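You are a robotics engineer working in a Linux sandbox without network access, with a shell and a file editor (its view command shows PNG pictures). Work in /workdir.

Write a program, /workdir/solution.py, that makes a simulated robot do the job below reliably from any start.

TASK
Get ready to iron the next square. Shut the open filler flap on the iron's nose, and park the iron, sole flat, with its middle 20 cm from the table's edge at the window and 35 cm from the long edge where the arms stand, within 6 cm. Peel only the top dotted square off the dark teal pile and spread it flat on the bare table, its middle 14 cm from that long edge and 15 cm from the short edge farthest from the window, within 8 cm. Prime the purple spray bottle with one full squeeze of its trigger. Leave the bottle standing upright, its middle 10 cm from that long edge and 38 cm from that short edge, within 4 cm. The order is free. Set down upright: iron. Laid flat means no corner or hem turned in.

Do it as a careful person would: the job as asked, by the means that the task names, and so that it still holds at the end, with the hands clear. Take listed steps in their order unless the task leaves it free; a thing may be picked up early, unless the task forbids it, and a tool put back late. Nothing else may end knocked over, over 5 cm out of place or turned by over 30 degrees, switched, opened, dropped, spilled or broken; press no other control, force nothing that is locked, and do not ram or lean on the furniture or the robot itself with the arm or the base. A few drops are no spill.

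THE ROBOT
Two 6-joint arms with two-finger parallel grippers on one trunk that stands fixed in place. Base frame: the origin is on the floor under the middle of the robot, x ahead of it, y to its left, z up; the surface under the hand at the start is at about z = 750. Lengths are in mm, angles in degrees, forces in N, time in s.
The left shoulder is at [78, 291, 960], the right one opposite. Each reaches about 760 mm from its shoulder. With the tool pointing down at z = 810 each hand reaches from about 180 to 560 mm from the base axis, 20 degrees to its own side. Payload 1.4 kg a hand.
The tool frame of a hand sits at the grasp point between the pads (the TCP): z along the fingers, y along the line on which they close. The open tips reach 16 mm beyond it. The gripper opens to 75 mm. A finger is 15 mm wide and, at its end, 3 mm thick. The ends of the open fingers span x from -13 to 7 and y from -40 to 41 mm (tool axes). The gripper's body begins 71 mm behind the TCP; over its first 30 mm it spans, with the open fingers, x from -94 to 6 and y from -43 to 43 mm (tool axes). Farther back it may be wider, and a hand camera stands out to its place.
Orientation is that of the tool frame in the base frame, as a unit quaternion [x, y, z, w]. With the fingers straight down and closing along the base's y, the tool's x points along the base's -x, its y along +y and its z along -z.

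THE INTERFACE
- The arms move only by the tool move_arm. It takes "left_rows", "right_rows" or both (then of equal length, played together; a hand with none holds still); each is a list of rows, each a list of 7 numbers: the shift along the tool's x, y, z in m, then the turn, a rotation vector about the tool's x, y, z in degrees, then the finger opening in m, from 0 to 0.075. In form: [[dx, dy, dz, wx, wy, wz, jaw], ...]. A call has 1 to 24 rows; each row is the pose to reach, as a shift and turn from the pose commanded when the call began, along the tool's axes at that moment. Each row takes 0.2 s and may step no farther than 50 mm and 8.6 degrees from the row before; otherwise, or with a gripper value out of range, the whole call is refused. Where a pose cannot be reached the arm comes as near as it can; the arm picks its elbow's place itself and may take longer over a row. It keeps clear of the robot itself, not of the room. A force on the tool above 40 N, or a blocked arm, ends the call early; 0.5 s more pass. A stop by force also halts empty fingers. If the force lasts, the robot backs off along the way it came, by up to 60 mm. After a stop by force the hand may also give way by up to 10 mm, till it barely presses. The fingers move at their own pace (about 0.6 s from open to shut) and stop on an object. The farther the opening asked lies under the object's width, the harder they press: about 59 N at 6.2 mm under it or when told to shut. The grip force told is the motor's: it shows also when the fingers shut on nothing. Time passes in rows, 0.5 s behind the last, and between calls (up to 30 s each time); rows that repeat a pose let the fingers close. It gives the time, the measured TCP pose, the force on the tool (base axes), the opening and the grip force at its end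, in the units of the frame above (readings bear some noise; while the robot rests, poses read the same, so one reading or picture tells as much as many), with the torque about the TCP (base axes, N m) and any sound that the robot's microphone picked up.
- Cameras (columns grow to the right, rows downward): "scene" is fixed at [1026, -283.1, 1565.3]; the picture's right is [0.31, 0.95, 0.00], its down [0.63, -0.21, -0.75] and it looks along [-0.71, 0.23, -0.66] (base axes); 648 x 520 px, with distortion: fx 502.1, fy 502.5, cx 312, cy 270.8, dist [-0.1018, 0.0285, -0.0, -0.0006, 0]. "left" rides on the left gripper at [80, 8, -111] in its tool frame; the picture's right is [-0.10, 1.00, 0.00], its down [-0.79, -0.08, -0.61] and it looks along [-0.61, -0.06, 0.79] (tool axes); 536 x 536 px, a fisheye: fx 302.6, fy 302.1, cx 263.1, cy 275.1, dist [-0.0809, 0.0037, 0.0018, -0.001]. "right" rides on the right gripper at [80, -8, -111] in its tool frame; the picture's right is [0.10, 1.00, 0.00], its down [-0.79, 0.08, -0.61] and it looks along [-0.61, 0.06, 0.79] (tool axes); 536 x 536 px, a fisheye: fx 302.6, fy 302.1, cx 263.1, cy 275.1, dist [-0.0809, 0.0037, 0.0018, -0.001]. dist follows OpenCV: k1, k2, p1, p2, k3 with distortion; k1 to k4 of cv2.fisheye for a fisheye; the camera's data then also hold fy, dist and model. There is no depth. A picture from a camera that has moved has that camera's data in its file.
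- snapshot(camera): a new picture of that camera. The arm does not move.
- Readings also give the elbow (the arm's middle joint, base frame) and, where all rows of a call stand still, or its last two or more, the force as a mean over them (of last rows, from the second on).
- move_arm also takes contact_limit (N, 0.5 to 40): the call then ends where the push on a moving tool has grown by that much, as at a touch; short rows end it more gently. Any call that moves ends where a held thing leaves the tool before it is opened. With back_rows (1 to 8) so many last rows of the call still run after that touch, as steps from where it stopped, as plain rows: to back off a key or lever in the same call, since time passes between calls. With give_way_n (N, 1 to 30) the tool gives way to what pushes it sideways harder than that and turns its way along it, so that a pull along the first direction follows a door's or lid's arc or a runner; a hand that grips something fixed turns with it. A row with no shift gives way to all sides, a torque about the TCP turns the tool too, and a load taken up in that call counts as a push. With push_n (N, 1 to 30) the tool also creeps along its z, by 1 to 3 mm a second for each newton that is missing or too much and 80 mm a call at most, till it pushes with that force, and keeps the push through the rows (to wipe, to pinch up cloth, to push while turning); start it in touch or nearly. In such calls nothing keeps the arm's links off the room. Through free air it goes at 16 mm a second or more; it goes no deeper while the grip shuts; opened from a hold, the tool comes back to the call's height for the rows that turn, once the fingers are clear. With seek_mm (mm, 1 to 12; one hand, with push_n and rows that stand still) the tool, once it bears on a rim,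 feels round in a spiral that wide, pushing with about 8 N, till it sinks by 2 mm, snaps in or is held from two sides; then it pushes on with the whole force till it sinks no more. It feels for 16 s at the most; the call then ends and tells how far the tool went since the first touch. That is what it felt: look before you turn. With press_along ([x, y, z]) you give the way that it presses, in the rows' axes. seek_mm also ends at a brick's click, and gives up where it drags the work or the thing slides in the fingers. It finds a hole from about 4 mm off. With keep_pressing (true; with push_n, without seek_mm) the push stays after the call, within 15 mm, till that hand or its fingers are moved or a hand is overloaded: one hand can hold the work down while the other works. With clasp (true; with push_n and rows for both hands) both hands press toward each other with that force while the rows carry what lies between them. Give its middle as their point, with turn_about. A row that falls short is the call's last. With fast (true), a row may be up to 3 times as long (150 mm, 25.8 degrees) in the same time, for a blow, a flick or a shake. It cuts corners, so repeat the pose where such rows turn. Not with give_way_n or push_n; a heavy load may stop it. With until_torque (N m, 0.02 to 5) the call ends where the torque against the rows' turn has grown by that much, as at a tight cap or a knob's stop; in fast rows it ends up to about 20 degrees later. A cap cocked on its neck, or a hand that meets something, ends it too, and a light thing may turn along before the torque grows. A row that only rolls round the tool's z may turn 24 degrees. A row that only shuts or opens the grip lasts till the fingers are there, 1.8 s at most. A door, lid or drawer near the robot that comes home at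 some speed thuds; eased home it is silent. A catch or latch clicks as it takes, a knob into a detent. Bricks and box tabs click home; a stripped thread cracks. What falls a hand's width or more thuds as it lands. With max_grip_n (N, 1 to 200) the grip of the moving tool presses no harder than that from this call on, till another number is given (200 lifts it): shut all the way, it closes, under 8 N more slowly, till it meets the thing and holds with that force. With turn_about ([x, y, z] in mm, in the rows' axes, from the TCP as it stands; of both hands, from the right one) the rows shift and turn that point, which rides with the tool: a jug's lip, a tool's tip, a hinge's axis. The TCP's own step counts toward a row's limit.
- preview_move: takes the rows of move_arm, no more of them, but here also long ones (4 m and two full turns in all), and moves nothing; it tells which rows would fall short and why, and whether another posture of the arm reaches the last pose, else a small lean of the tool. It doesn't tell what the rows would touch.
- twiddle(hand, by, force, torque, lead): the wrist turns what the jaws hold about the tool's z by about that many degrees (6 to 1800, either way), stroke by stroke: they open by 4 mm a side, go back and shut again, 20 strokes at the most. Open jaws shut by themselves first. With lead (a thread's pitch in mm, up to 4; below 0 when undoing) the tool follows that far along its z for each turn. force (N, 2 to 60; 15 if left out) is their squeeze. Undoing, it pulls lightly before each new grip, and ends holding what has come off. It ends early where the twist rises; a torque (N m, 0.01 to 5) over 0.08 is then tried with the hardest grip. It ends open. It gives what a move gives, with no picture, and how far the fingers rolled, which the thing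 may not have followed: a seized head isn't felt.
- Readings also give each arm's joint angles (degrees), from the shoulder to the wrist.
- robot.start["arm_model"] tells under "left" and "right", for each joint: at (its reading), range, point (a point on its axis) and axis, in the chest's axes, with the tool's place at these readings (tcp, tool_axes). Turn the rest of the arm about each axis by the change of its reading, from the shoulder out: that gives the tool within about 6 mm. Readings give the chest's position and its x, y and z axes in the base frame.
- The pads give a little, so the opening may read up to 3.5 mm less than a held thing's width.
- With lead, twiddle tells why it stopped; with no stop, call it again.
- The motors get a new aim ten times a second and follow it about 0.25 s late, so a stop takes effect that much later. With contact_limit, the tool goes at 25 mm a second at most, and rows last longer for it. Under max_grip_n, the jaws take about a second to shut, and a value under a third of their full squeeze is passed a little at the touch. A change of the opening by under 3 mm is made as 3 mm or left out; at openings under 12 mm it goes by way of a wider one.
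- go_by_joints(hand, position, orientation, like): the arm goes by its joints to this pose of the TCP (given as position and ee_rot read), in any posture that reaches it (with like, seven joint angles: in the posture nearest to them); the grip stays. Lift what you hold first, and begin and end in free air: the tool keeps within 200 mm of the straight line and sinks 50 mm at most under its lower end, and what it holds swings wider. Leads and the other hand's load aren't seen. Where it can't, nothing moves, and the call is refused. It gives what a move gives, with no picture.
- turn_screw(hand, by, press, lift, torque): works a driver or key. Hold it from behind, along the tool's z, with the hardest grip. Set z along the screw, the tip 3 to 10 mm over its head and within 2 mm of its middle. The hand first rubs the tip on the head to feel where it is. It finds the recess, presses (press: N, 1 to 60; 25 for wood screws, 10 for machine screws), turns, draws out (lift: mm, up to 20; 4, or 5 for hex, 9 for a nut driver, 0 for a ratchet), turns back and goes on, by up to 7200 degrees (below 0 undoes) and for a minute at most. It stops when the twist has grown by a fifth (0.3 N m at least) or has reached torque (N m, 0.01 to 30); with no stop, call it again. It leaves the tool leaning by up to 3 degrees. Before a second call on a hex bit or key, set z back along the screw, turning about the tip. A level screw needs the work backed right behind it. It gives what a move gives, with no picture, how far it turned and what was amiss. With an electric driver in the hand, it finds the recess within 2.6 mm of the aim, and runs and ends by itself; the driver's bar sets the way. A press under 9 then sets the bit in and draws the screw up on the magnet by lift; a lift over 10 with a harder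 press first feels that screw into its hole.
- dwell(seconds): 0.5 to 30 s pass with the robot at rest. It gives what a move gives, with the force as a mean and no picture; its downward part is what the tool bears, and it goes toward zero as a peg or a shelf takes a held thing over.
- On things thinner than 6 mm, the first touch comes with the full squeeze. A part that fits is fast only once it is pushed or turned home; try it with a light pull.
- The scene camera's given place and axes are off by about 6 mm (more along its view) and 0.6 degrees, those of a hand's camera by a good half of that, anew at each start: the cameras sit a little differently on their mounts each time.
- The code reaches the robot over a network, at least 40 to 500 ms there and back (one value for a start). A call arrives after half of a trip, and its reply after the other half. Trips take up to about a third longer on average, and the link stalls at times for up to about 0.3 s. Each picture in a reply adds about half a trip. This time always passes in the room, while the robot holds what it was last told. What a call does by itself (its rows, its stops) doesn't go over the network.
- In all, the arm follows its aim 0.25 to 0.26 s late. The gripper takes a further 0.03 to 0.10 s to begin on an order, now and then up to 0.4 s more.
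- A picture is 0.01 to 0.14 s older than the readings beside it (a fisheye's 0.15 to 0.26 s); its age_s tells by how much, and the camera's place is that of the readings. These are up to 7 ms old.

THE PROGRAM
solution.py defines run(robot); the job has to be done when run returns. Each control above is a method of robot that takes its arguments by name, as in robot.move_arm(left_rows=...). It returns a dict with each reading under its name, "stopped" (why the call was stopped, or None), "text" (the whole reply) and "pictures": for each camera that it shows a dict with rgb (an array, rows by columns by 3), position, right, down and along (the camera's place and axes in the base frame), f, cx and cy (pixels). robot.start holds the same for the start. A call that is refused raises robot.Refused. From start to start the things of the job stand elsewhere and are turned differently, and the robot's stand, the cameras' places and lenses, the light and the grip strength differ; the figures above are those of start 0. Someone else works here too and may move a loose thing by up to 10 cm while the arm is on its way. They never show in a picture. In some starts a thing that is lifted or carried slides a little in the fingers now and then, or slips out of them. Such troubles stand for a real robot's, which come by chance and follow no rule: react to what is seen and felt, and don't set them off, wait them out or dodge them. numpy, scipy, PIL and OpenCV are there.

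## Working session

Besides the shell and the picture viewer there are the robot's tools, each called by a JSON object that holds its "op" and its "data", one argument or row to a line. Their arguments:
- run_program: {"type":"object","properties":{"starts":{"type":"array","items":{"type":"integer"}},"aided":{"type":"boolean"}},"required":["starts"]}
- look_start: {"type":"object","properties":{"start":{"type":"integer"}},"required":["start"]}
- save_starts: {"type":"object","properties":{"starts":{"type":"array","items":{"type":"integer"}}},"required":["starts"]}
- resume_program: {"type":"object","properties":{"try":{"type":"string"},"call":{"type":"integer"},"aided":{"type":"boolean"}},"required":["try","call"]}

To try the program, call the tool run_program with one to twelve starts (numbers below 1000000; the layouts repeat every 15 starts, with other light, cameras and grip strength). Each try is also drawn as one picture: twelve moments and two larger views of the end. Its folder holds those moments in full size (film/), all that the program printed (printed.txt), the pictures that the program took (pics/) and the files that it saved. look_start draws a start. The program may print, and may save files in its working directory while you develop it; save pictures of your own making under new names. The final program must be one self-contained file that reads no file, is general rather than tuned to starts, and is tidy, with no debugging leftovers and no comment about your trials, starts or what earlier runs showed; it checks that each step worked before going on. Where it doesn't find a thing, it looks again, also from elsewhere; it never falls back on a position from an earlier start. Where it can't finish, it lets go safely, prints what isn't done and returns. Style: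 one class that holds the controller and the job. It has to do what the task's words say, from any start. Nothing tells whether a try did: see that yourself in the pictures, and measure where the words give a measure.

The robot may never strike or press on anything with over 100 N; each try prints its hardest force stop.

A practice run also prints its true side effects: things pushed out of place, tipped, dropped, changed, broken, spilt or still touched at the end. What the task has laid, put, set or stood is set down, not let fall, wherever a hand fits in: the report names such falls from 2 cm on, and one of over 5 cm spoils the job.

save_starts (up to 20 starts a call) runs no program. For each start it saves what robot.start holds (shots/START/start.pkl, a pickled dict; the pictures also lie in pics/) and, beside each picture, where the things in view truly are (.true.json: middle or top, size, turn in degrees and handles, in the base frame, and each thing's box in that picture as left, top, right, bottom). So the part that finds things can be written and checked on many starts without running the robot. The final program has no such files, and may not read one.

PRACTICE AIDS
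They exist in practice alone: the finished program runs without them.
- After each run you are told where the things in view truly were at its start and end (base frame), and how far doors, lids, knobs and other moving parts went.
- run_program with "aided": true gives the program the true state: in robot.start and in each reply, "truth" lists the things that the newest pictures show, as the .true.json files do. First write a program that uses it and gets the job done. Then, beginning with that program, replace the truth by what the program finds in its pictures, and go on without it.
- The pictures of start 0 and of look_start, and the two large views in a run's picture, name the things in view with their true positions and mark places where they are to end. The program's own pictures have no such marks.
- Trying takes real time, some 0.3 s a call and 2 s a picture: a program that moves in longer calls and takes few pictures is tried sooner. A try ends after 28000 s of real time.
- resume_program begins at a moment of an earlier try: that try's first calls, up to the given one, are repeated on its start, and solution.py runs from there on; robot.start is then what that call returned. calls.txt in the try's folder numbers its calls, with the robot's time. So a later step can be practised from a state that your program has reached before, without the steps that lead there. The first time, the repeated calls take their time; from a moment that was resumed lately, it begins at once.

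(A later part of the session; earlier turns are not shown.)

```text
truly, at the end (base frame, mm): iron filler flap middle [606.0, -397.0, 838.0], turned to -0.0 degrees (shut 0.0, open 100.0); iron middle [539.0, -397.0, 811.0], turned 180.0 degrees; white table top [738.0, 25.0, 750.0], turned -90.0 degrees; top dotted square middle [355.0, 509.0, 751.0], its own corners [[242.0, 614.0, 753.0], [226.0, 424.0, 751.0], [463.0, 391.0, 750.0], [490.0, 598.0, 750.0]], 100% lying open; table front corner top [340.0, 500.0, 750.0], turned -90.0 degrees; small spray bottle trigger middle [261.0, 270.0, 930.0], turned to -0.0 degrees (shut 0.0, open 20.0); small spray bottle middle [292.0, 269.0, 862.0], turned -2.0 degrees; iron steam button middle [542.0, -405.0, 867.0], slid to -0.0 (shut 0.0, open 5.0); iron heat dial middle [496.0, -396.0, 814.0], turned to 0.0 degrees (shut 0.0, open 270.0); iron spray button middle [542.0, -388.0, 867.0], slid to -0.0 (shut 0.0, open 5.0); iron steam knob middle [569.0, -397.0, 865.0], turned to 0.0 degrees (shut 0.0, open 90.0); dotted square middle [564.0, 263.0, 754.0], its own corners [[442.0, 365.0, 752.0], [463.0, 137.0, 754.0], [699.0, 164.0, 753.0], [651.0, 387.0, 752.0]], 100% lying open; dotted square middle [564.0, 266.0, 751.0], its own corners [[441.0, 370.0, 750.0], [465.0, 134.0, 751.0], [701.0, 169.0, 751.0], [648.0, 393.0, 750.0]], 100% lying open; dotted square middle [564.0, 262.0, 752.0], its own corners [[441.0, 366.0, 751.0], [467.0, 131.0, 752.0], [702.0, 163.0, 752.0], [645.0, 390.0, 751.0]], 100% lying open; dotted square middle [566.0, 255.0, 754.0], its own corners [[428.0, 342.0, 753.0], [460.0, 139.0, 754.0], [700.0, 165.0, 754.0], [676.0, 376.0, 754.0]], 100% lying open; dotted square middle [566.0, 254.0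, 753.0], its own corners [[427.0, 344.0, 751.0], [460.0, 132.0, 753.0], [702.0, 161.0, 753.0], [676.0, 376.0, 751.0]], 100% lying open
truly, parts that move: iron filler flap turns from 0 (shut) to 100 (open) degrees: 78.7 at the start, -0 to 78.7 on the way, -0 at the end; small spray bottle trigger turns from 0 (shut) to 20 (open) degrees: -0 at the start, -0 to 20 on the way, -0 at the end; iron steam button slides from 0 (shut) to 5 (open) mm: -0 at the start, -0 to -0 on the way, -0 at the end; iron heat dial turns from 0 (shut) to 270 (open) degrees: 0 at the start, 0 to 0 on the way, 0 at the end; iron spray button slides from 0 (shut) to 5 (open) mm: -0 at the start, -0 to -0 on the way, -0 at the end; iron steam knob turns from 0 (shut) to 90 (open) degrees: 0 at the start, 0 to 0 on the way, 0 at the end

start 28: the program ran to its end; ended at 191 s after 133 calls; force stops 0; side effects: none; picture: runs/015_start28/film.png
truly, at the start (base frame, mm): iron filler flap middle [467.0, -201.0, 874.0], turned to 78.2 degrees (shut 0.0, open 100.0); iron middle [423.0, -253.0, 813.0], turned -130.0 degrees; white table top [737.0, -25.0, 750.0], turned -90.0 degrees; top dotted square middle [566.0, 207.0, 755.0], its own corners [[428.0, 294.0, 754.0], [460.0, 93.0, 755.0], [700.0, 118.0, 755.0], [679.0, 325.0, 753.0]], 100% lying open; table front corner top [340.0, 450.0, 750.0], turned -90.0 degrees; small spray bottle trigger middle [353.0, 145.0, 930.0], turned to -0.0 degrees (shut 0.0, open 20.0); small spray bottle middle [372.0, 121.0, 862.0], turned -52.0 degrees; iron heat dial middle [396.0, -287.0, 815.0], turned to 0.0 degrees (shut 0.0, open 270.0); iron steam button middle [432.0, -256.0, 868.0], slid to -0.0 (shut 0.0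, open 5.0); iron spray button middle [419.0, -246.0, 868.0], slid to -0.0 (shut 0.0, open 5.0); iron steam knob middle [442.0, -231.0, 867.0], turned to 0.0 degrees (shut 0.0, open 90.0); pale napkin middle [380.0, -215.0, 754.0], its own corners [[263.0, -115.0, 754.0], [268.0, -324.0, 755.0], [496.0, -315.0, 754.0], [493.0, -107.0, 754.0]], 100% lying open; dotted square middle [565.0, 213.0, 753.0], its own corners [[444.0, 315.0, 752.0], [463.0, 87.0, 754.0], [700.0, 112.0, 753.0], [653.0, 336.0, 752.0]], 100% lying open; dotted square middle [566.0, 202.0, 752.0], its own corners [[430.0, 293.0, 751.0], [458.0, 79.0, 752.0], [698.0, 110.0, 751.0], [677.0, 324.0, 751.0]], 100% lying open; dotted square middle [567.0, 205.0, 754.0], its own corners [[430.0, 293.0, 753.0], [460.0, 89.0, 754.0], [701.0, 113.0, 754.0], [678.0, 324.0, 752.0]], 100% lying open; dotted square middle [565.0, 212.0, 752.0], its own corners [[444.0, 316.0, 751.0], [467.0, 81.0, 752.0], [703.0, 112.0, 752.0], [648.0, 339.0, 751.0]], 100% lying open
truly, at the end (base frame, mm): iron filler flap middle [608.0, -449.0, 838.0], turned to -0.0 degrees (shut 0.0, open 100.0); iron middle [541.0, -448.0, 811.0], turned 179.0 degrees; white table top [737.0, -25.0, 750.0], turned -90.0 degrees; top dotted square middle [358.0, 464.0, 751.0], its own corners [[243.0, 568.0, 750.0], [231.0, 378.0, 751.0], [467.0, 348.0, 750.0], [492.0, 555.0, 750.0]], 100% lying open; table front corner top [340.0, 450.0, 750.0], turned -90.0 degrees; small spray bottle trigger middle [259.0, 225.0, 930.0], turned to -0.0 degrees (shut 0.0, open 20.0); small spray bottle middle [290.0, 222.0, 862.0], turned -4.0 degrees; iron steam button middle [544.0, -457.0, 867.0], slid to -0.0 (shut 0.0, open 5.0); iron spray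 button middle [544.0, -440.0, 867.0], slid to -0.0 (shut 0.0, open 5.0); iron heat dial middle [498.0, -448.0, 814.0], turned to 0.0 degrees (shut 0.0, open 270.0); iron steam knob middle [571.0, -448.0, 865.0], turned to 0.0 degrees (shut 0.0, open 90.0); pale napkin middle [380.0, -215.0, 755.0], its own corners [[263.0, -115.0, 754.0], [268.0, -325.0, 755.0], [496.0, -315.0, 754.0], [493.0, -107.0, 754.0]], 100% lying open; striped blanket middle [597.0, -305.0, 752.0], its own corners [[239.0, 53.0, 752.0], [266.0, -668.0, 748.0], [951.0, -661.0, 752.0], [936.0, 57.0, 752.0]], 100% lying open; dotted square middle [565.0, 213.0, 754.0], its own corners [[444.0, 315.0, 752.0], [463.0, 87.0, 754.0], [700.0, 112.0, 753.0], [653.0, 336.0, 752.0]], 100% lying open; dotted square middle [565.0, 216.0, 751.0], its own corners [[443.0, 320.0, 750.0], [465.0, 85.0, 751.0], [702.0, 117.0, 751.0], [650.0, 342.0, 750.0]], 100% lying open; dotted square middle [565.0, 212.0, 752.0], its own corners [[443.0, 316.0, 751.0], [467.0, 81.0, 752.0], [703.0, 112.0, 752.0], [647.0, 339.0, 751.0]], 100% lying open
truly, parts that move: iron filler flap turns from 0 (shut) to 100 (open) degrees: 78.2 at the start, -0 to 78.2 on the way, -0 at the end; small spray bottle trigger turns from 0 (shut) to 20 (open) degrees: -0 at the start, -0 to 20 on the way, -0 at the end; iron heat dial turns from 0 (shut) to 270 (open) degrees: 0 at the start, 0 to 0 on the way, 0 at the end; iron steam button slides from 0 (shut) to 5 (open) mm: -0 at the start, -0 to -0 on the way, -0 at the end; iron spray button slides from 0 (shut) to 5 (open) mm: -0 at the start, -0 to -0 on the way, -0 at the end; iron steam knob turns from 0 (shut) to 90 (open) degrees: 0 at the start, 0 to 0 on the way, 0 at the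 end

start 30: the program ran to its end; ended at 213 s after 172 calls; force stops 0; side effects: none; picture: runs/015_start30/film.png
truly, at the start (base frame, mm): iron filler flap middle [401.0, -194.0, 874.0], turned to 78.2 degrees (shut 0.0, open 100.0); iron middle [335.0, -211.0, 813.0], turned -165.0 degrees; white table top [687.0, -75.0, 750.0], turned -90.0 degrees; top dotted square middle [516.0, 157.0, 755.0], its own corners [[378.0, 244.0, 754.0], [410.0, 43.0, 755.0], [650.0, 68.0, 755.0], [629.0, 275.0, 753.0]], 100% lying open; table front corner top [290.0, 400.0, 750.0], turned -90.0 degrees; small spray bottle trigger middle [333.0, 38.0, 930.0], turned to -0.0 degrees (shut 0.0, open 20.0); small spray bottle middle [327.0, 68.0, 862.0], turned 102.0 degrees; iron steam button middle [340.0, -219.0, 868.0], slid to -0.0 (shut 0.0, open 5.0); iron spray button middle [336.0, -202.0, 868.0], slid to -0.0 (shut 0.0, open 5.0); iron heat dial middle [293.0, -222.0, 815.0], turned to 0.0 degrees (shut 0.0, open 270.0); iron steam knob middle [363.0, -204.0, 867.0], turned to 0.0 degrees (shut 0.0, open 90.0); dotted square middle [515.0, 163.0, 753.0], its own corners [[394.0, 265.0, 752.0], [413.0, 37.0, 754.0], [650.0, 62.0, 753.0], [603.0, 286.0, 752.0]], 100% lying open; pale napkin middle [330.0, -264.0, 754.0], its own corners [[209.0, -170.0, 754.0], [220.0, -376.0, 755.0], [451.0, -359.0, 754.0], [438.0, -151.0, 754.0]], 100% lying open; dotted square middle [517.0, 155.0, 754.0], its own corners [[380.0, 243.0, 753.0], [410.0, 39.0, 754.0], [651.0, 63.0, 754.0], [628.0, 274.0, 752.0]], 100% lying open; dotted square middle [515.0, 162.0, 752.0], its own corners [[394.0, 266.0, 751.0], [417.0, 31.0, 752.0], [653.0, 62.0, 752.0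], [598.0, 289.0, 751.0]], 100% lying open; dotted square middle [516.0, 152.0, 752.0], its own corners [[380.0, 243.0, 751.0], [408.0, 29.0, 752.0], [648.0, 60.0, 751.0], [627.0, 274.0, 751.0]], 100% lying open
truly, at the end (base frame, mm): iron filler flap middle [568.0, -496.0, 838.0], turned to -0.0 degrees (shut 0.0, open 100.0); iron middle [500.0, -496.0, 811.0], turned -180.0 degrees; white table top [687.0, -75.0, 750.0], turned -90.0 degrees; top dotted square middle [295.0, 406.0, 751.0], its own corners [[193.0, 528.0, 751.0], [158.0, 334.0, 751.0], [394.0, 279.0, 750.0], [437.0, 483.0, 750.0]], 100% lying open; table front corner top [290.0, 400.0, 750.0], turned -90.0 degrees; small spray bottle trigger middle [278.0, 164.0, 930.0], turned to -0.0 degrees (shut 0.0, open 20.0); small spray bottle middle [248.0, 171.0, 862.0], turned 165.0 degrees; iron spray button middle [503.0, -487.0, 867.0], slid to -0.0 (shut 0.0, open 5.0); iron steam button middle [503.0, -504.0, 867.0], slid to -0.0 (shut 0.0, open 5.0); iron heat dial middle [457.0, -496.0, 814.0], turned to 0.0 degrees (shut 0.0, open 270.0); iron steam knob middle [530.0, -496.0, 865.0], turned to 0.0 degrees (shut 0.0, open 90.0); pale napkin middle [329.0, -264.0, 755.0], its own corners [[209.0, -169.0, 754.0], [220.0, -377.0, 755.0], [451.0, -358.0, 754.0], [438.0, -151.0, 754.0]], 100% lying open; striped blanket middle [547.0, -356.0, 752.0], its own corners [[187.0, 0.0, 752.0], [231.0, -717.0, 748.0], [901.0, -711.0, 752.0], [884.0, 7.0, 752.0]], 100% lying open; dotted square middle [514.0, 167.0, 751.0], its own corners [[392.0, 270.0, 750.0], [414.0, 36.0, 751.0], [651.0, 68.0, 751.0], [599.0, 293.0, 750.0]], 100% lying open; dotted square middle [514.0, 164.0, 754.0], its own corners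 [[393.0, 266.0, 752.0], [412.0, 38.0, 754.0], [649.0, 63.0, 752.0], [601.0, 287.0, 752.0]], 100% lying open; dotted square middle [514.0, 163.0, 752.0], its own corners [[392.0, 266.0, 751.0], [415.0, 33.0, 752.0], [652.0, 63.0, 751.0], [596.0, 290.0, 751.0]], 100% lying open
truly, parts that move: iron filler flap turns from 0 (shut) to 100 (open) degrees: 78.2 at the start, -0 to 78.2 on the way, -0 at the end; small spray bottle trigger turns from 0 (shut) to 20 (open) degrees: -0 at the start, -0 to 20 on the way, -0 at the end; iron steam button slides from 0 (shut) to 5 (open) mm: -0 at the start, -0 to -0 on the way, -0 at the end; iron spray button slides from 0 (shut) to 5 (open) mm: -0 at the start, -0 to -0 on the way, -0 at the end; iron heat dial turns from 0 (shut) to 270 (open) degrees: 0 at the start, 0 to 0 on the way, 0 at the end; iron steam knob turns from 0 (shut) to 90 (open) degrees: 0 at the start, 0 to 0 on the way, 0 at the end

start 32: the program ran to its end; ended at 176 s after 129 calls; force stops 0; side effects: none; picture: runs/015_start32/film.png
truly, at the start (base frame, mm): iron filler flap middle [363.0, -265.0, 874.0], turned to 78.3 degrees (shut 0.0, open 100.0); iron middle [325.0, -321.0, 812.0], turned -124.0 degrees; white table top [737.0, -25.0, 750.0], turned -90.0 degrees; top dotted square middle [566.0, 207.0, 755.0], its own corners [[428.0, 294.0, 754.0], [460.0, 93.0, 755.0], [700.0, 118.0, 755.0], [679.0, 325.0, 753.0]], 100% lying open; table front corner top [340.0, 450.0, 750.0], turned -90.0 degrees; small spray bottle trigger middle [224.0, 161.0, 930.0], turned to -0.0 degrees (shut 0.0, open 20.0); small spray bottle middle [246.0, 140.0, 862.0], turned -44.0 degrees; iron steam knob middle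 [341.0, -297.0, 866.0], turned to 0.0 degrees (shut 0.0, open 90.0); iron spray button middle [319.0, -315.0, 868.0], slid to -0.0 (shut 0.0, open 5.0); iron steam button middle [334.0, -324.0, 868.0], slid to -0.0 (shut 0.0, open 5.0); pale napkin middle [380.0, -214.0, 754.0], its own corners [[261.0, -116.0, 754.0], [269.0, -324.0, 753.0], [498.0, -313.0, 754.0], [492.0, -103.0, 754.0]], 100% lying open; iron heat dial middle [301.0, -357.0, 814.0], turned to 0.0 degrees (shut 0.0, open 270.0); dotted square middle [565.0, 213.0, 753.0], its own corners [[444.0, 315.0, 752.0], [463.0, 87.0, 754.0], [700.0, 112.0, 753.0], [653.0, 336.0, 752.0]], 100% lying open; dotted square middle [566.0, 202.0, 752.0], its own corners [[430.0, 293.0, 751.0], [458.0, 79.0, 752.0], [698.0, 110.0, 751.0], [677.0, 324.0, 751.0]], 100% lying open; dotted square middle [567.0, 205.0, 754.0], its own corners [[430.0, 293.0, 753.0], [460.0, 89.0, 754.0], [701.0, 113.0, 754.0], [678.0, 324.0, 752.0]], 100% lying open; dotted square middle [565.0, 212.0, 752.0], its own corners [[444.0, 316.0, 751.0], [467.0, 81.0, 752.0], [703.0, 112.0, 752.0], [648.0, 339.0, 751.0]], 100% lying open
truly, at the end (base frame, mm): iron filler flap middle [608.0, -442.0, 838.0], turned to -0.0 degrees (shut 0.0, open 100.0); iron middle [540.0, -442.0, 811.0], turned 180.0 degrees; white table top [737.0, -25.0, 750.0], turned -90.0 degrees; top dotted square middle [358.0, 464.0, 751.0], its own corners [[241.0, 564.0, 760.0], [231.0, 375.0, 751.0], [471.0, 350.0, 750.0], [490.0, 558.0, 750.0]], 100% lying open; table front corner top [340.0, 450.0, 750.0], turned -90.0 degrees; small spray bottle trigger middle [264.0, 221.0, 930.0], turned to -0.0 degrees (shut 0.0, open 20.0); small spray bottle middle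 [295.0, 221.0, 862.0], turned 0.0 degrees; iron steam button middle [544.0, -451.0, 867.0], slid to -0.0 (shut 0.0, open 5.0); iron spray button middle [544.0, -434.0, 867.0], slid to -0.0 (shut 0.0, open 5.0); iron heat dial middle [497.0, -442.0, 814.0], turned to 0.0 degrees (shut 0.0, open 270.0); iron steam knob middle [570.0, -442.0, 865.0], turned to 0.0 degrees (shut 0.0, open 90.0); pale napkin middle [380.0, -214.0, 755.0], its own corners [[261.0, -116.0, 754.0], [269.0, -324.0, 755.0], [498.0, -313.0, 754.0], [492.0, -103.0, 754.0]], 100% lying open; striped blanket middle [597.0, -305.0, 752.0], its own corners [[238.0, 53.0, 752.0], [278.0, -666.0, 748.0], [951.0, -661.0, 752.0], [936.0, 57.0, 752.0]], 100% lying open; dotted square middle [563.0, 213.0, 754.0], its own corners [[441.0, 314.0, 752.0], [463.0, 87.0, 754.0], [700.0, 114.0, 753.0], [650.0, 338.0, 752.0]], 100% lying open; dotted square middle [564.0, 216.0, 751.0], its own corners [[440.0, 318.0, 750.0], [465.0, 84.0, 751.0], [701.0, 119.0, 751.0], [647.0, 343.0, 750.0]], 100% lying open; dotted square middle [564.0, 212.0, 752.0], its own corners [[441.0, 314.0, 751.0], [467.0, 81.0, 752.0], [703.0, 114.0, 752.0], [645.0, 340.0, 751.0]], 100% lying open
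truly, parts that move: iron filler flap turns from 0 (shut) to 100 (open) degrees: 78.3 at the start, -0 to 78.3 on the way, -0 at the end; small spray bottle trigger turns from 0 (shut) to 20 (open) degrees: -0 at the start, -0 to 20 on the way, -0 at the end; iron steam knob turns from 0 (shut) to 90 (open) degrees: 0 at the start, 0 to 0 on the way, 0 at the end; iron spray button slides from 0 (shut) to 5 (open) mm: -0 at the start, -0 to -0 on the way, -0 at the end; iron steam button slides from 0 (shut) to 5 (open) mm: -0 at the start, -0 to -0 on the way, -0 at the end; iron heat dial turns from 0 (shut) to 270 (open) degrees: 0 at the start, 0 to 0 on the way, 0 at the end

start 34: the program ran to its end; ended at 206 s after 136 calls; force stops 0; side effects: none; picture: runs/015_start34/film.png
truly, at the start (base frame, mm): iron filler flap middle [392.0, -130.0, 874.0], turned to 78.4 degrees (shut 0.0, open 100.0); iron middle [382.0, -199.0, 813.0], turned -97.0 degrees; white table top [737.0, -75.0, 750.0], turned -90.0 degrees; top dotted square middle [566.0, 157.0, 755.0], its own corners [[428.0, 244.0, 754.0], [460.0, 43.0, 755.0], [700.0, 68.0, 755.0], [679.0, 275.0, 753.0]], 100% lying open; table front corner top [340.0, 400.0, 750.0], turned -90.0 degrees; small spray bottle trigger middle [308.0, 58.0, 930.0], turned to -0.0 degrees (shut 0.0, open 20.0); small spray bottle middle [336.0, 70.0, 862.0], turned 22.0 degrees; iron steam knob middle [387.0, -169.0, 866.0], turned to 0.0 degrees (shut 0.0, open 90.0); iron spray button middle [375.0, -194.0, 868.0], slid to -0.0 (shut 0.0, open 5.0); iron steam button middle [392.0, -196.0, 868.0], slid to -0.0 (shut 0.0, open 5.0); iron heat dial middle [377.0, -242.0, 815.0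], turned to 0.0 degrees (shut 0.0, open 270.0); pale napkin middle [393.0, -263.0, 755.0], its own corners [[272.0, -177.0, 754.0], [308.0, -368.0, 755.0], [506.0, -361.0, 754.0], [497.0, -152.0, 755.0]], 92% lying open; dotted square middle [565.0, 163.0, 753.0], its own corners [[444.0, 265.0, 752.0], [463.0, 37.0, 754.0], [700.0, 62.0, 753.0], [653.0, 286.0, 752.0]], 100% lying open; dotted square middle [567.0, 155.0, 754.0], its own corners [[430.0, 243.0, 753.0], [460.0, 39.0, 754.0], [701.0, 63.0, 754.0], [678.0, 274.0, 752.0]], 100% lying open; dotted square middle [565.0, 162.0, 752.0], its own corners [[444.0, 266.0, 751.0], [467.0, 31.0, 752.0], [703.0, 62.0, 752.0], [648.0, 289.0, 751.0]], 100% lying open; dotted square middle [566.0, 152.0, 752.0], its own corners [[430.0, 243.0, 751.0], [458.0, 29.0, 752.0], [698.0, 60.0, 751.0], [677.0, 274.0, 751.0]], 100% lying open
truly, at the end (base frame, mm): iron filler flap middle [605.0, -498.0, 838.0], turned to -0.0 degrees (shut 0.0, open 100.0); iron middle [538.0, -497.0, 811.0], turned 180.0 degrees; white table top [737.0, -75.0, 750.0], turned -90.0 degrees; top dotted square middle [357.0, 421.0, 751.0], its own corners [[236.0, 522.0, 762.0], [234.0, 327.0, 751.0], [474.0, 312.0, 750.0], [484.0, 520.0, 750.0]], 100% lying open; table front corner top [340.0, 400.0, 750.0], turned -90.0 degrees; small spray bottle trigger middle [262.0, 173.0, 930.0], turned to -0.0 degrees (shut 0.0, open 20.0); small spray bottle middle [293.0, 173.0, 862.0], turned -1.0 degrees; iron spray button middle [541.0, -489.0, 867.0], slid to -0.0 (shut 0.0, open 5.0); iron steam button middle [541.0, -506.0, 867.0], slid to -0.0 (shut 0.0, open 5.0); iron heat dial middle [495.0, -497.0, 814.0], turned to 0.0 degrees (shut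 0.0, open 270.0); iron steam knob middle [568.0, -497.0, 865.0], turned to 0.0 degrees (shut 0.0, open 90.0); pale napkin middle [392.0, -263.0, 755.0], its own corners [[270.0, -175.0, 754.0], [307.0, -370.0, 755.0], [506.0, -361.0, 754.0], [497.0, -152.0, 755.0]], 93% lying open; striped blanket middle [598.0, -355.0, 752.0], its own corners [[238.0, -1.0, 752.0], [268.0, -716.0, 750.0], [950.0, -711.0, 752.0], [936.0, 7.0, 752.0]], 100% lying open
truly, parts that move: iron filler flap turns from 0 (shut) to 100 (open) degrees: 78.4 at the start, -0 to 78.4 on the way, -0 at the end; small spray bottle trigger turns from 0 (shut) to 20 (open) degrees: -0 at the start, -0 to 20 on the way, -0 at the end; iron steam knob turns from 0 (shut) to 90 (open) degrees: 0 at the start, 0 to 0 on the way, 0 at the end; iron spray button slides from 0 (shut) to 5 (open) mm: -0 at the start, -0 to -0 on the way, -0 at the end; iron steam button slides from 0 (shut) to 5 (open) mm: -0 at the start, -0 to -0 on the way, -0 at the end; iron heat dial turns from 0 (shut) to 270 (open) degrees: 0 at the start, 0 to 0 on the way, 0 at the end

start 37: the program ran to its end; ended at 203 s after 138 calls; force stops 0; side effects: none; picture: runs/015_start37/film.png
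truly, at the start (base frame, mm): iron filler flap middle [412.0, -132.0, 874.0], turned to 78.5 degrees (shut 0.0, open 100.0); iron middle [350.0, -161.0, 813.0], turned -155.0 degrees; white table top [687.0, -25.0, 750.0], turned -90.0 degrees; top dotted square middle [516.0, 207.0, 755.0], its own corners [[378.0, 294.0, 754.0], [410.0, 93.0, 755.0], [650.0, 118.0, 755.0], [629.0, 325.0, 753.0]], 100% lying open; table front corner top [290.0, 450.0, 750.0], turned -90.0 degrees; small spray bottle trigger middle [270.0, 125.0, 930.0], turned to -0.0 degrees (shut 0.0, open 20.0); small spray bottle middle [301.0, 121.0, 862.0], turned -7.0 degrees; iron steam button middle [356.0, -167.0, 868.0], slid to -0.0 (shut 0.0, open 5.0); iron heat dial middle [310.0, -179.0, 815.0], turned to 0.0 degrees (shut 0.0, open 270.0); iron spray button middle [349.0, -152.0, 868.0], slid to -0.0 (shut 0.0, open 5.0); iron steam knob middle [376.0, -148.0, 867.0], turned to 0.0 degrees (shut 0.0, open 90.0); dotted square middle [515.0, 213.0, 753.0], its own corners [[394.0, 315.0, 752.0], [413.0, 87.0, 754.0], [650.0, 112.0, 753.0], [603.0, 336.0, 752.0]], 100% lying open; pale napkin middle [330.0, -213.0, 754.0], its own corners [[212.0, -115.0, 754.0], [218.0, -322.0, 755.0], [449.0, -312.0, 754.0], [441.0, -103.0, 754.0]], 100% lying open; dotted square middle [517.0, 205.0, 754.0], its own corners [[380.0, 293.0, 753.0], [410.0, 89.0, 754.0], [651.0, 113.0, 754.0], [628.0, 324.0, 752.0]], 100% lying open; dotted square middle [516.0, 202.0, 752.0], its own corners [[380.0, 293.0, 751.0], [408.0, 79.0, 752.0], [648.0, 110.0, 751.0], [627.0, 324.0, 751.0]], 100% lying open; dotted square middle [515.0, 212.0, 752.0], its own corners [[394.0, 316.0, 751.0], [417.0, 81.0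, 752.0], [653.0, 112.0, 752.0], [598.0, 339.0, 751.0]], 100% lying open
truly, at the end (base frame, mm): iron filler flap middle [575.0, -448.0, 838.0], turned to -0.0 degrees (shut 0.0, open 100.0); iron middle [508.0, -448.0, 811.0], turned 180.0 degrees; white table top [687.0, -25.0, 750.0], turned -90.0 degrees; top dotted square middle [301.0, 465.0, 751.0], its own corners [[193.0, 579.0, 754.0], [166.0, 389.0, 751.0], [403.0, 341.0, 750.0], [441.0, 546.0, 750.0]], 100% lying open; table front corner top [290.0, 450.0, 750.0], turned -90.0 degrees; small spray bottle trigger middle [218.0, 221.0, 930.0], turned to -0.0 degrees (shut 0.0, open 20.0); small spray bottle middle [249.0, 221.0, 862.0], turned 0.0 degrees; iron steam button middle [511.0, -457.0, 867.0], slid to -0.0 (shut 0.0, open 5.0); iron spray button middle [511.0, -440.0, 867.0], slid to -0.0 (shut 0.0, open 5.0); iron heat dial middle [465.0, -448.0, 814.0], turned to 0.0 degrees (shut 0.0, open 270.0); iron steam knob middle [538.0, -448.0, 865.0], turned to 0.0 degrees (shut 0.0, open 90.0); pale napkin middle [330.0, -213.0, 755.0], its own corners [[212.0, -115.0, 754.0], [218.0, -322.0, 755.0], [449.0, -312.0, 754.0], [441.0, -103.0, 754.0]], 100% lying open; striped blanket middle [547.0, -305.0, 752.0], its own corners [[188.0, 53.0, 752.0], [215.0, -668.0, 748.0], [900.0, -661.0, 752.0], [886.0, 57.0, 752.0]], 100% lying open; dotted square middle [515.0, 213.0, 754.0], its own corners [[394.0, 315.0, 752.0], [413.0, 88.0, 754.0], [650.0, 112.0, 753.0], [603.0, 336.0, 752.0]], 100% lying open; dotted square middle [515.0, 216.0, 751.0], its own corners [[394.0, 321.0, 750.0], [415.0, 86.0, 751.0], [652.0, 117.0, 751.0], [601.0, 342.0, 750.0]], 100% lying open; dotted square middle [515.0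, 212.0, 752.0], its own corners [[394.0, 317.0, 751.0], [416.0, 82.0, 752.0], [653.0, 112.0, 752.0], [598.0, 339.0, 751.0]], 100% lying open
truly, parts that move: iron filler flap turns from 0 (shut) to 100 (open) degrees: 78.5 at the start, -0 to 78.5 on the way, -0 at the end; small spray bottle trigger turns from 0 (shut) to 20 (open) degrees: -0 at the start, -0 to 20 on the way, -0 at the end; iron steam button slides from 0 (shut) to 5 (open) mm: -0 at the start, -0 to -0 on the way, -0 at the end; iron heat dial turns from 0 (shut) to 270 (open) degrees: 0 at the start, 0 to 0 on the way, 0 at the end; iron spray button slides from 0 (shut) to 5 (open) mm: -0 at the start, -0 to -0 on the way, -0 at the end; iron steam knob turns from 0 (shut) to 90 (open) degrees: 0 at the start, 0 to 0 on the way, 0 at the end

start 50: the program ran to its end; ended at 245 s after 152 calls; force stops 0; side effects: none; picture: runs/015_start50/film.png
truly, at the start (base frame, mm): iron filler flap middle [393.0, -173.0, 875.0], turned to 78.4 degrees (shut 0.0, open 100.0); iron middle [353.0, -228.0, 813.0], turned -126.0 degrees; white table top [737.0, -25.0, 750.0], turned -90.0 degrees; top dotted square middle [566.0, 207.0, 755.0], its own corners [[428.0, 294.0, 754.0], [460.0, 93.0, 755.0], [700.0, 118.0, 755.0], [679.0, 325.0, 753.0]], 100% lying open; table front corner top [340.0, 450.0, 750.0], turned -90.0 degrees; small spray bottle trigger middle [256.0, 115.0, 930.0], turned to -0.0 degrees (shut 0.0, open 20.0); small spray bottle middle [286.0, 108.0, 862.0], turned -13.0 degrees; iron heat dial middle [328.0, -263.0, 815.0], turned to 0.0 degrees (shut 0.0, open 270.0); iron steam button middle [362.0, -231.0, 868.0], slid to -0.0 (shut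 0.0, open 5.0); iron spray button middle [348.0, -221.0, 868.0], slid to -0.0 (shut 0.0, open 5.0); iron steam knob middle [370.0, -204.0, 867.0], turned to 0.0 degrees (shut 0.0, open 90.0); pale napkin middle [383.0, -212.0, 754.0], its own corners [[265.0, -115.0, 754.0], [277.0, -323.0, 757.0], [499.0, -312.0, 754.0], [495.0, -102.0, 755.0]], 100% lying open; dotted square middle [566.0, 202.0, 752.0], its own corners [[430.0, 293.0, 751.0], [458.0, 79.0, 752.0], [698.0, 110.0, 751.0], [677.0, 324.0, 751.0]], 100% lying open; dotted square middle [567.0, 205.0, 754.0], its own corners [[430.0, 293.0, 753.0], [460.0, 89.0, 754.0], [701.0, 113.0, 754.0], [678.0, 324.0, 752.0]], 100% lying open; dotted square middle [565.0, 213.0, 753.0], its own corners [[444.0, 315.0, 752.0], [463.0, 87.0, 754.0], [700.0, 112.0, 753.0], [653.0, 336.0, 752.0]], 100% lying open; dotted square middle [567.0, 203.0, 753.0], its own corners [[429.0, 295.0, 751.0], [461.0, 83.0, 753.0], [702.0, 109.0, 753.0], [678.0, 325.0, 751.0]], 100% lying open
truly, at the end (base frame, mm): iron filler flap middle [606.0, -447.0, 838.0], turned to -0.0 degrees (shut 0.0, open 100.0); iron middle [538.0, -447.0, 811.0], turned 180.0 degrees; white table top [737.0, -25.0, 750.0], turned -90.0 degrees; top dotted square middle [361.0, 467.0, 751.0], its own corners [[241.0, 569.0, 758.0], [237.0, 375.0, 751.0], [478.0, 356.0, 750.0], [490.0, 564.0, 750.0]], 100% lying open; table front corner top [340.0, 450.0, 750.0], turned -90.0 degrees; small spray bottle trigger middle [265.0, 221.0, 930.0], turned to -0.0 degrees (shut 0.0, open 20.0); small spray bottle middle [296.0, 221.0, 862.0], turned 0.0 degrees; iron steam button middle [541.0, -455.0, 867.0], slid to -0.0 (shut 0.0, open 5.0); iron spray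 button middle [541.0, -438.0, 867.0], slid to -0.0 (shut 0.0, open 5.0); iron heat dial middle [495.0, -447.0, 814.0], turned to 0.0 degrees (shut 0.0, open 270.0); iron steam knob middle [568.0, -447.0, 865.0], turned to 0.0 degrees (shut 0.0, open 90.0); pale napkin middle [383.0, -212.0, 755.0], its own corners [[265.0, -114.0, 755.0], [275.0, -323.0, 755.0], [499.0, -312.0, 754.0], [494.0, -103.0, 755.0]], 100% lying open; dotted square middle [565.0, 213.0, 754.0], its own corners [[444.0, 314.0, 752.0], [463.0, 87.0, 754.0], [700.0, 112.0, 753.0], [652.0, 336.0, 752.0]], 100% lying open; dotted square middle [565.0, 216.0, 751.0], its own corners [[442.0, 319.0, 750.0], [466.0, 84.0, 751.0], [702.0, 117.0, 751.0], [650.0, 342.0, 750.0]], 100% lying open; dotted square middle [565.0, 212.0, 752.0], its own corners [[443.0, 315.0, 751.0], [467.0, 81.0, 752.0], [703.0, 112.0, 752.0], [647.0, 339.0, 751.0]], 100% lying open; dotted square middle [567.0, 205.0, 754.0], its own corners [[430.0, 292.0, 753.0], [460.0, 89.0, 754.0], [701.0, 114.0, 754.0], [677.0, 324.0, 754.0]], 100% lying open
truly, parts that move: iron filler flap turns from 0 (shut) to 100 (open) degrees: 78.4 at the start, -0 to 78.4 on the way, -0 at the end; small spray bottle trigger turns from 0 (shut) to 20 (open) degrees: -0 at the start, -0 to 20 on the way, -0 at the end; iron heat dial turns from 0 (shut) to 270 (open) degrees: 0 at the start, 0 to 0 on the way, 0 at the end; iron steam button slides from 0 (shut) to 5 (open) mm: -0 at the start, -0 to -0 on the way, -0 at the end; iron spray button slides from 0 (shut) to 5 (open) mm: -0 at the start, -0 to -0 on the way, -0 at the end; iron steam knob turns from 0 (shut) to 90 (open) degrees: 0 at the start, 0 to 0 on the way, 0 at the end

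start 39: the simulator could not run this start; take another
```

```bash
cd /workdir; for d in runs/015_*; do echo "== $d: $(ls $d | tr '\n' ' ')"; cat $d/printed.txt 2>/dev/null | head; done; ls runs/015_start21/film runs/015_start21/pics | head -60
```

```text
== runs/015_start21: calls.txt film film.png pics printed.txt solution.py 
== runs/015_start26: calls.txt film film.png pics printed.txt solution.py 
== runs/015_start27: calls.txt film film.png pics printed.txt solution.py 
== runs/015_start28: calls.txt film film.png pics printed.txt solution.py 
== runs/015_start30: calls.txt film film.png pics printed.txt solution.py 
== runs/015_start32: calls.txt film film.png pics printed.txt solution.py 
== runs/015_start34: calls.txt film film.png pics printed.txt solution.py 
== runs/015_start37: calls.txt film film.png pics printed.txt solution.py 
== runs/015_start50: calls.txt film film.png pics printed.txt solution.py 
runs/015_start21/film:
00_0s.png
01_30s.png
02_40s.png
03_58s.png
04_67s.png
05_90s.png
06_104s.png
07_129s.png
08_145s.png
09_165s.png
10_199s.png
11_202s.png

runs/015_start21/pics:
000_left.json
000_left.png
000_right.json
000_right.png
000_scene.json
000_scene.png
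001_left.json
001_left.png
002_right.json
002_right.png
005_left.json
005_left.png
008_left.json
008_left.png
011_right.json
011_right.png
014_right.json
014_right.png
015_scene.json
015_scene.png
018_left.json
018_left.png
019_scene.json
019_scene.png
021_left.json
021_left.png
022_scene.json
022_scene.png
030_left.json
030_left.png
032_left.json
032_left.png
035_left.json
035_left.png
037_left.json
037_left.png
039_left.json
039_left.png
042_left.json
042_left.png
047_left.json
047_left.png
048_scene.json
048_scene.png
051_right.json
```

View /workdir/runs/015_start21/film.png

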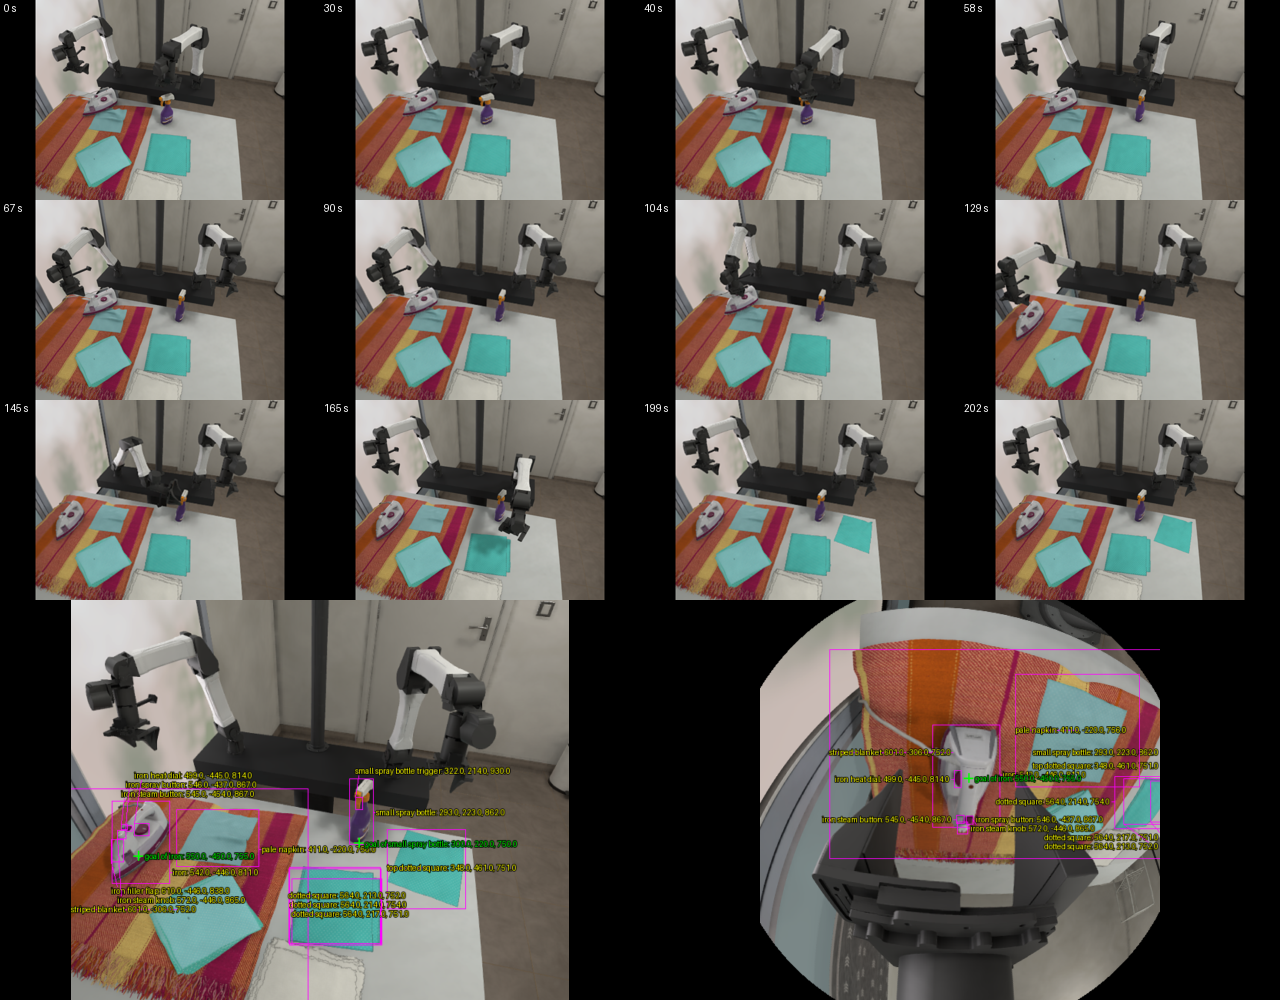

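```bash
cd /workdir; cat > dev/t50.py <<'EOF'
import sys, glob, cv2, numpy as np
tiles=[]
for d in sys.argv[2:]:
    f=sorted(glob.glob(d+'/pics/*_left.png'))[-1]
    im=cv2.imread(f)
    s=sorted(glob.glob(d+'/pics/*_scene.png'))[-1]
    sc=cv2.imread(s)
    a=cv2.resize(im[60:330,110:430],None,fx=1.3,fy=1.3,interpolation=cv2.INTER_CUBIC)
    cv2.putText(a,d.split('_')[-1],(5,20),0,0.7,(0,0,255),2)
    tiles.append(a)
while len(tiles)%3: tiles.append(np.zeros_like(tiles[0]))
cv2.imwrite(sys.argv[1],np.vstack([np.hstack(tiles[i:i+3]) for i in range(0,len(tiles),3)]))
EOF
python3 dev/t50.py out/sq015.png runs/015_*; for d in runs/015_*; do echo $d $(wc -l < $d/calls.txt) $(grep -c -i "stop" $d/calls.txt); done; sed -n 1,12p runs/015_start30/calls.txt | cut -c1-200
```

```text
runs/015_start21 144 0
runs/015_start26 129 0
runs/015_start27 126 0
runs/015_start28 133 0
runs/015_start30 172 0
runs/015_start32 129 0
runs/015_start34 136 0
runs/015_start37 138 0
runs/015_start50 152 0
1 0.1 s snapshot
2 0.3 s snapshot
3 1.6 s move_arm
4 3.0 s move_arm
5 3.1 s snapshot
6 5.4 s move_arm
7 5.5 s snapshot
8 6.7 s move_arm
9 9.5 s move_arm
10 9.6 s snapshot
11 12.5 s move_arm
12 12.6 s snapshot
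```

View /workdir/out/sq015.png

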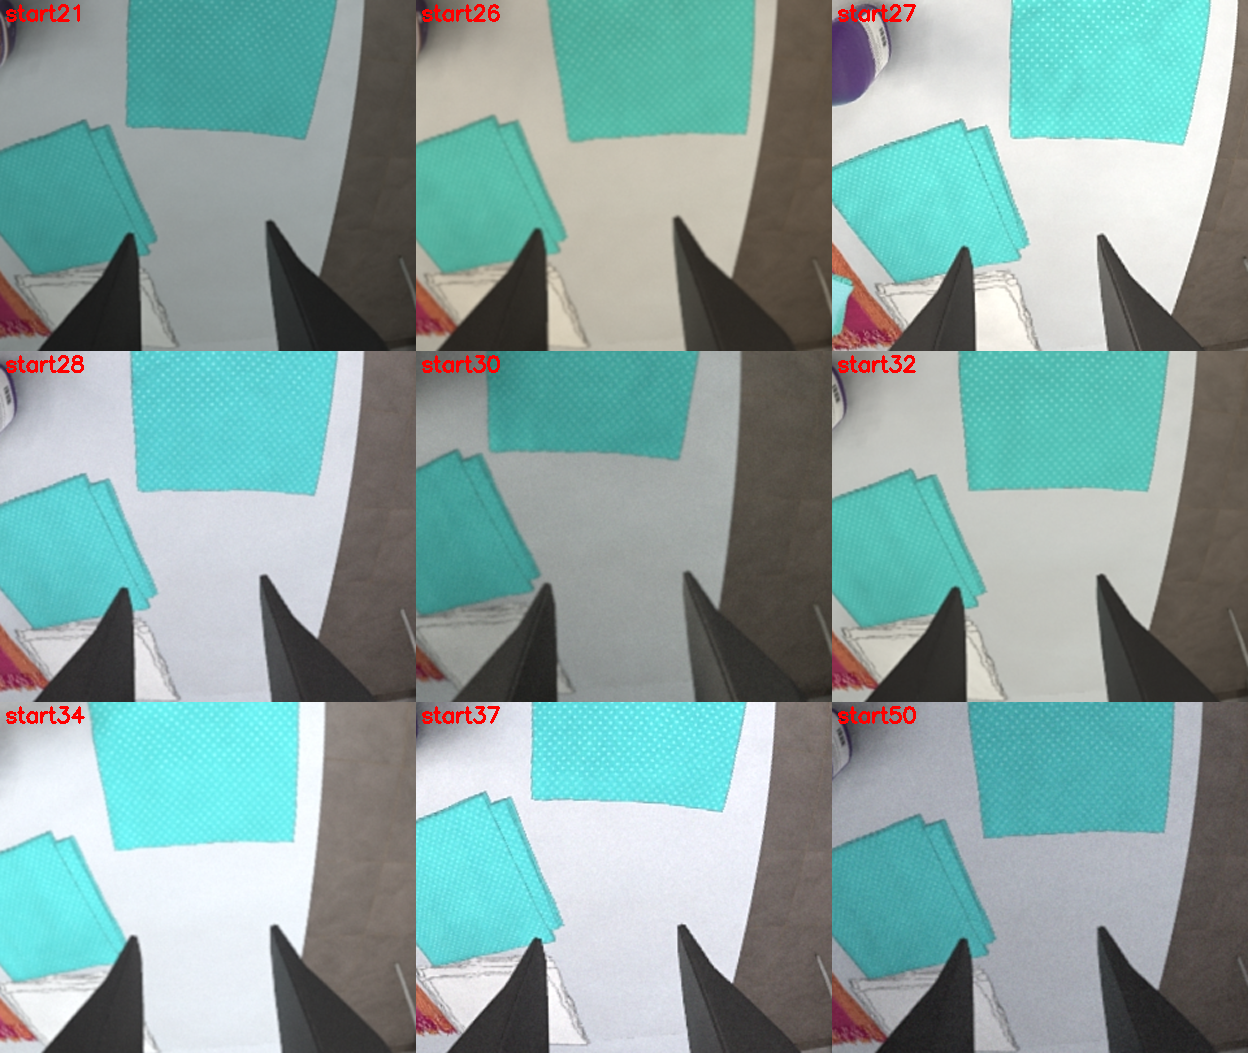

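```bash
cd /workdir; cat > dev/t50.py <<'EOF'
import sys, glob, cv2, numpy as np
tiles=[]
for d in sys.argv[2:]:
    f=sorted(glob.glob(d+'/pics/*_left.png'))[-1]
    im=cv2.imread(f)
    s=sorted(glob.glob(d+'/pics/*_scene.png'))[-1]
    sc=cv2.imread(s)
    def crop(im, pick):
        hsv=cv2.cvtColor(im,cv2.COLOR_BGR2HSV)
        m=((hsv[...,0]>70)&(hsv[...,0]<102)&(hsv[...,1]>70)).astype(np.uint8)
        n,l,st,c=cv2.connectedComponentsWithStats(m)
        ks=[k for k in range(1,n) if st[k,4]>1200]
        k=pick(ks,c)
        x,y,w,h=st[k,:4]; r=max(w,h)//2+12
        cx,cy=x+w//2,y+h//2
        p=cv2.copyMakeBorder(im,r,r,r,r,cv2.BORDER_CONSTANT)
        return cv2.resize(p[cy:cy+2*r,cx:cx+2*r],(260,260),interpolation=cv2.INTER_CUBIC)
    a=np.hstack([crop(im,lambda ks,c:max(ks,key=lambda k:c[k,0])),crop(sc,lambda ks,c:max(ks,key=lambda k:c[k,0]))])
    cv2.putText(a,d.split('_')[-1],(5,250),0,0.7,(0,0,255),2)
    tiles.append(a)
while len(tiles)%3: tiles.append(np.zeros_like(tiles[0]))
cv2.imwrite(sys.argv[1],np.vstack([np.hstack(tiles[i:i+3]) for i in range(0,len(tiles),3)]))
EOF
python3 dev/t50.py out/sq015b.png runs/015_*
```

```text
(no output)
```

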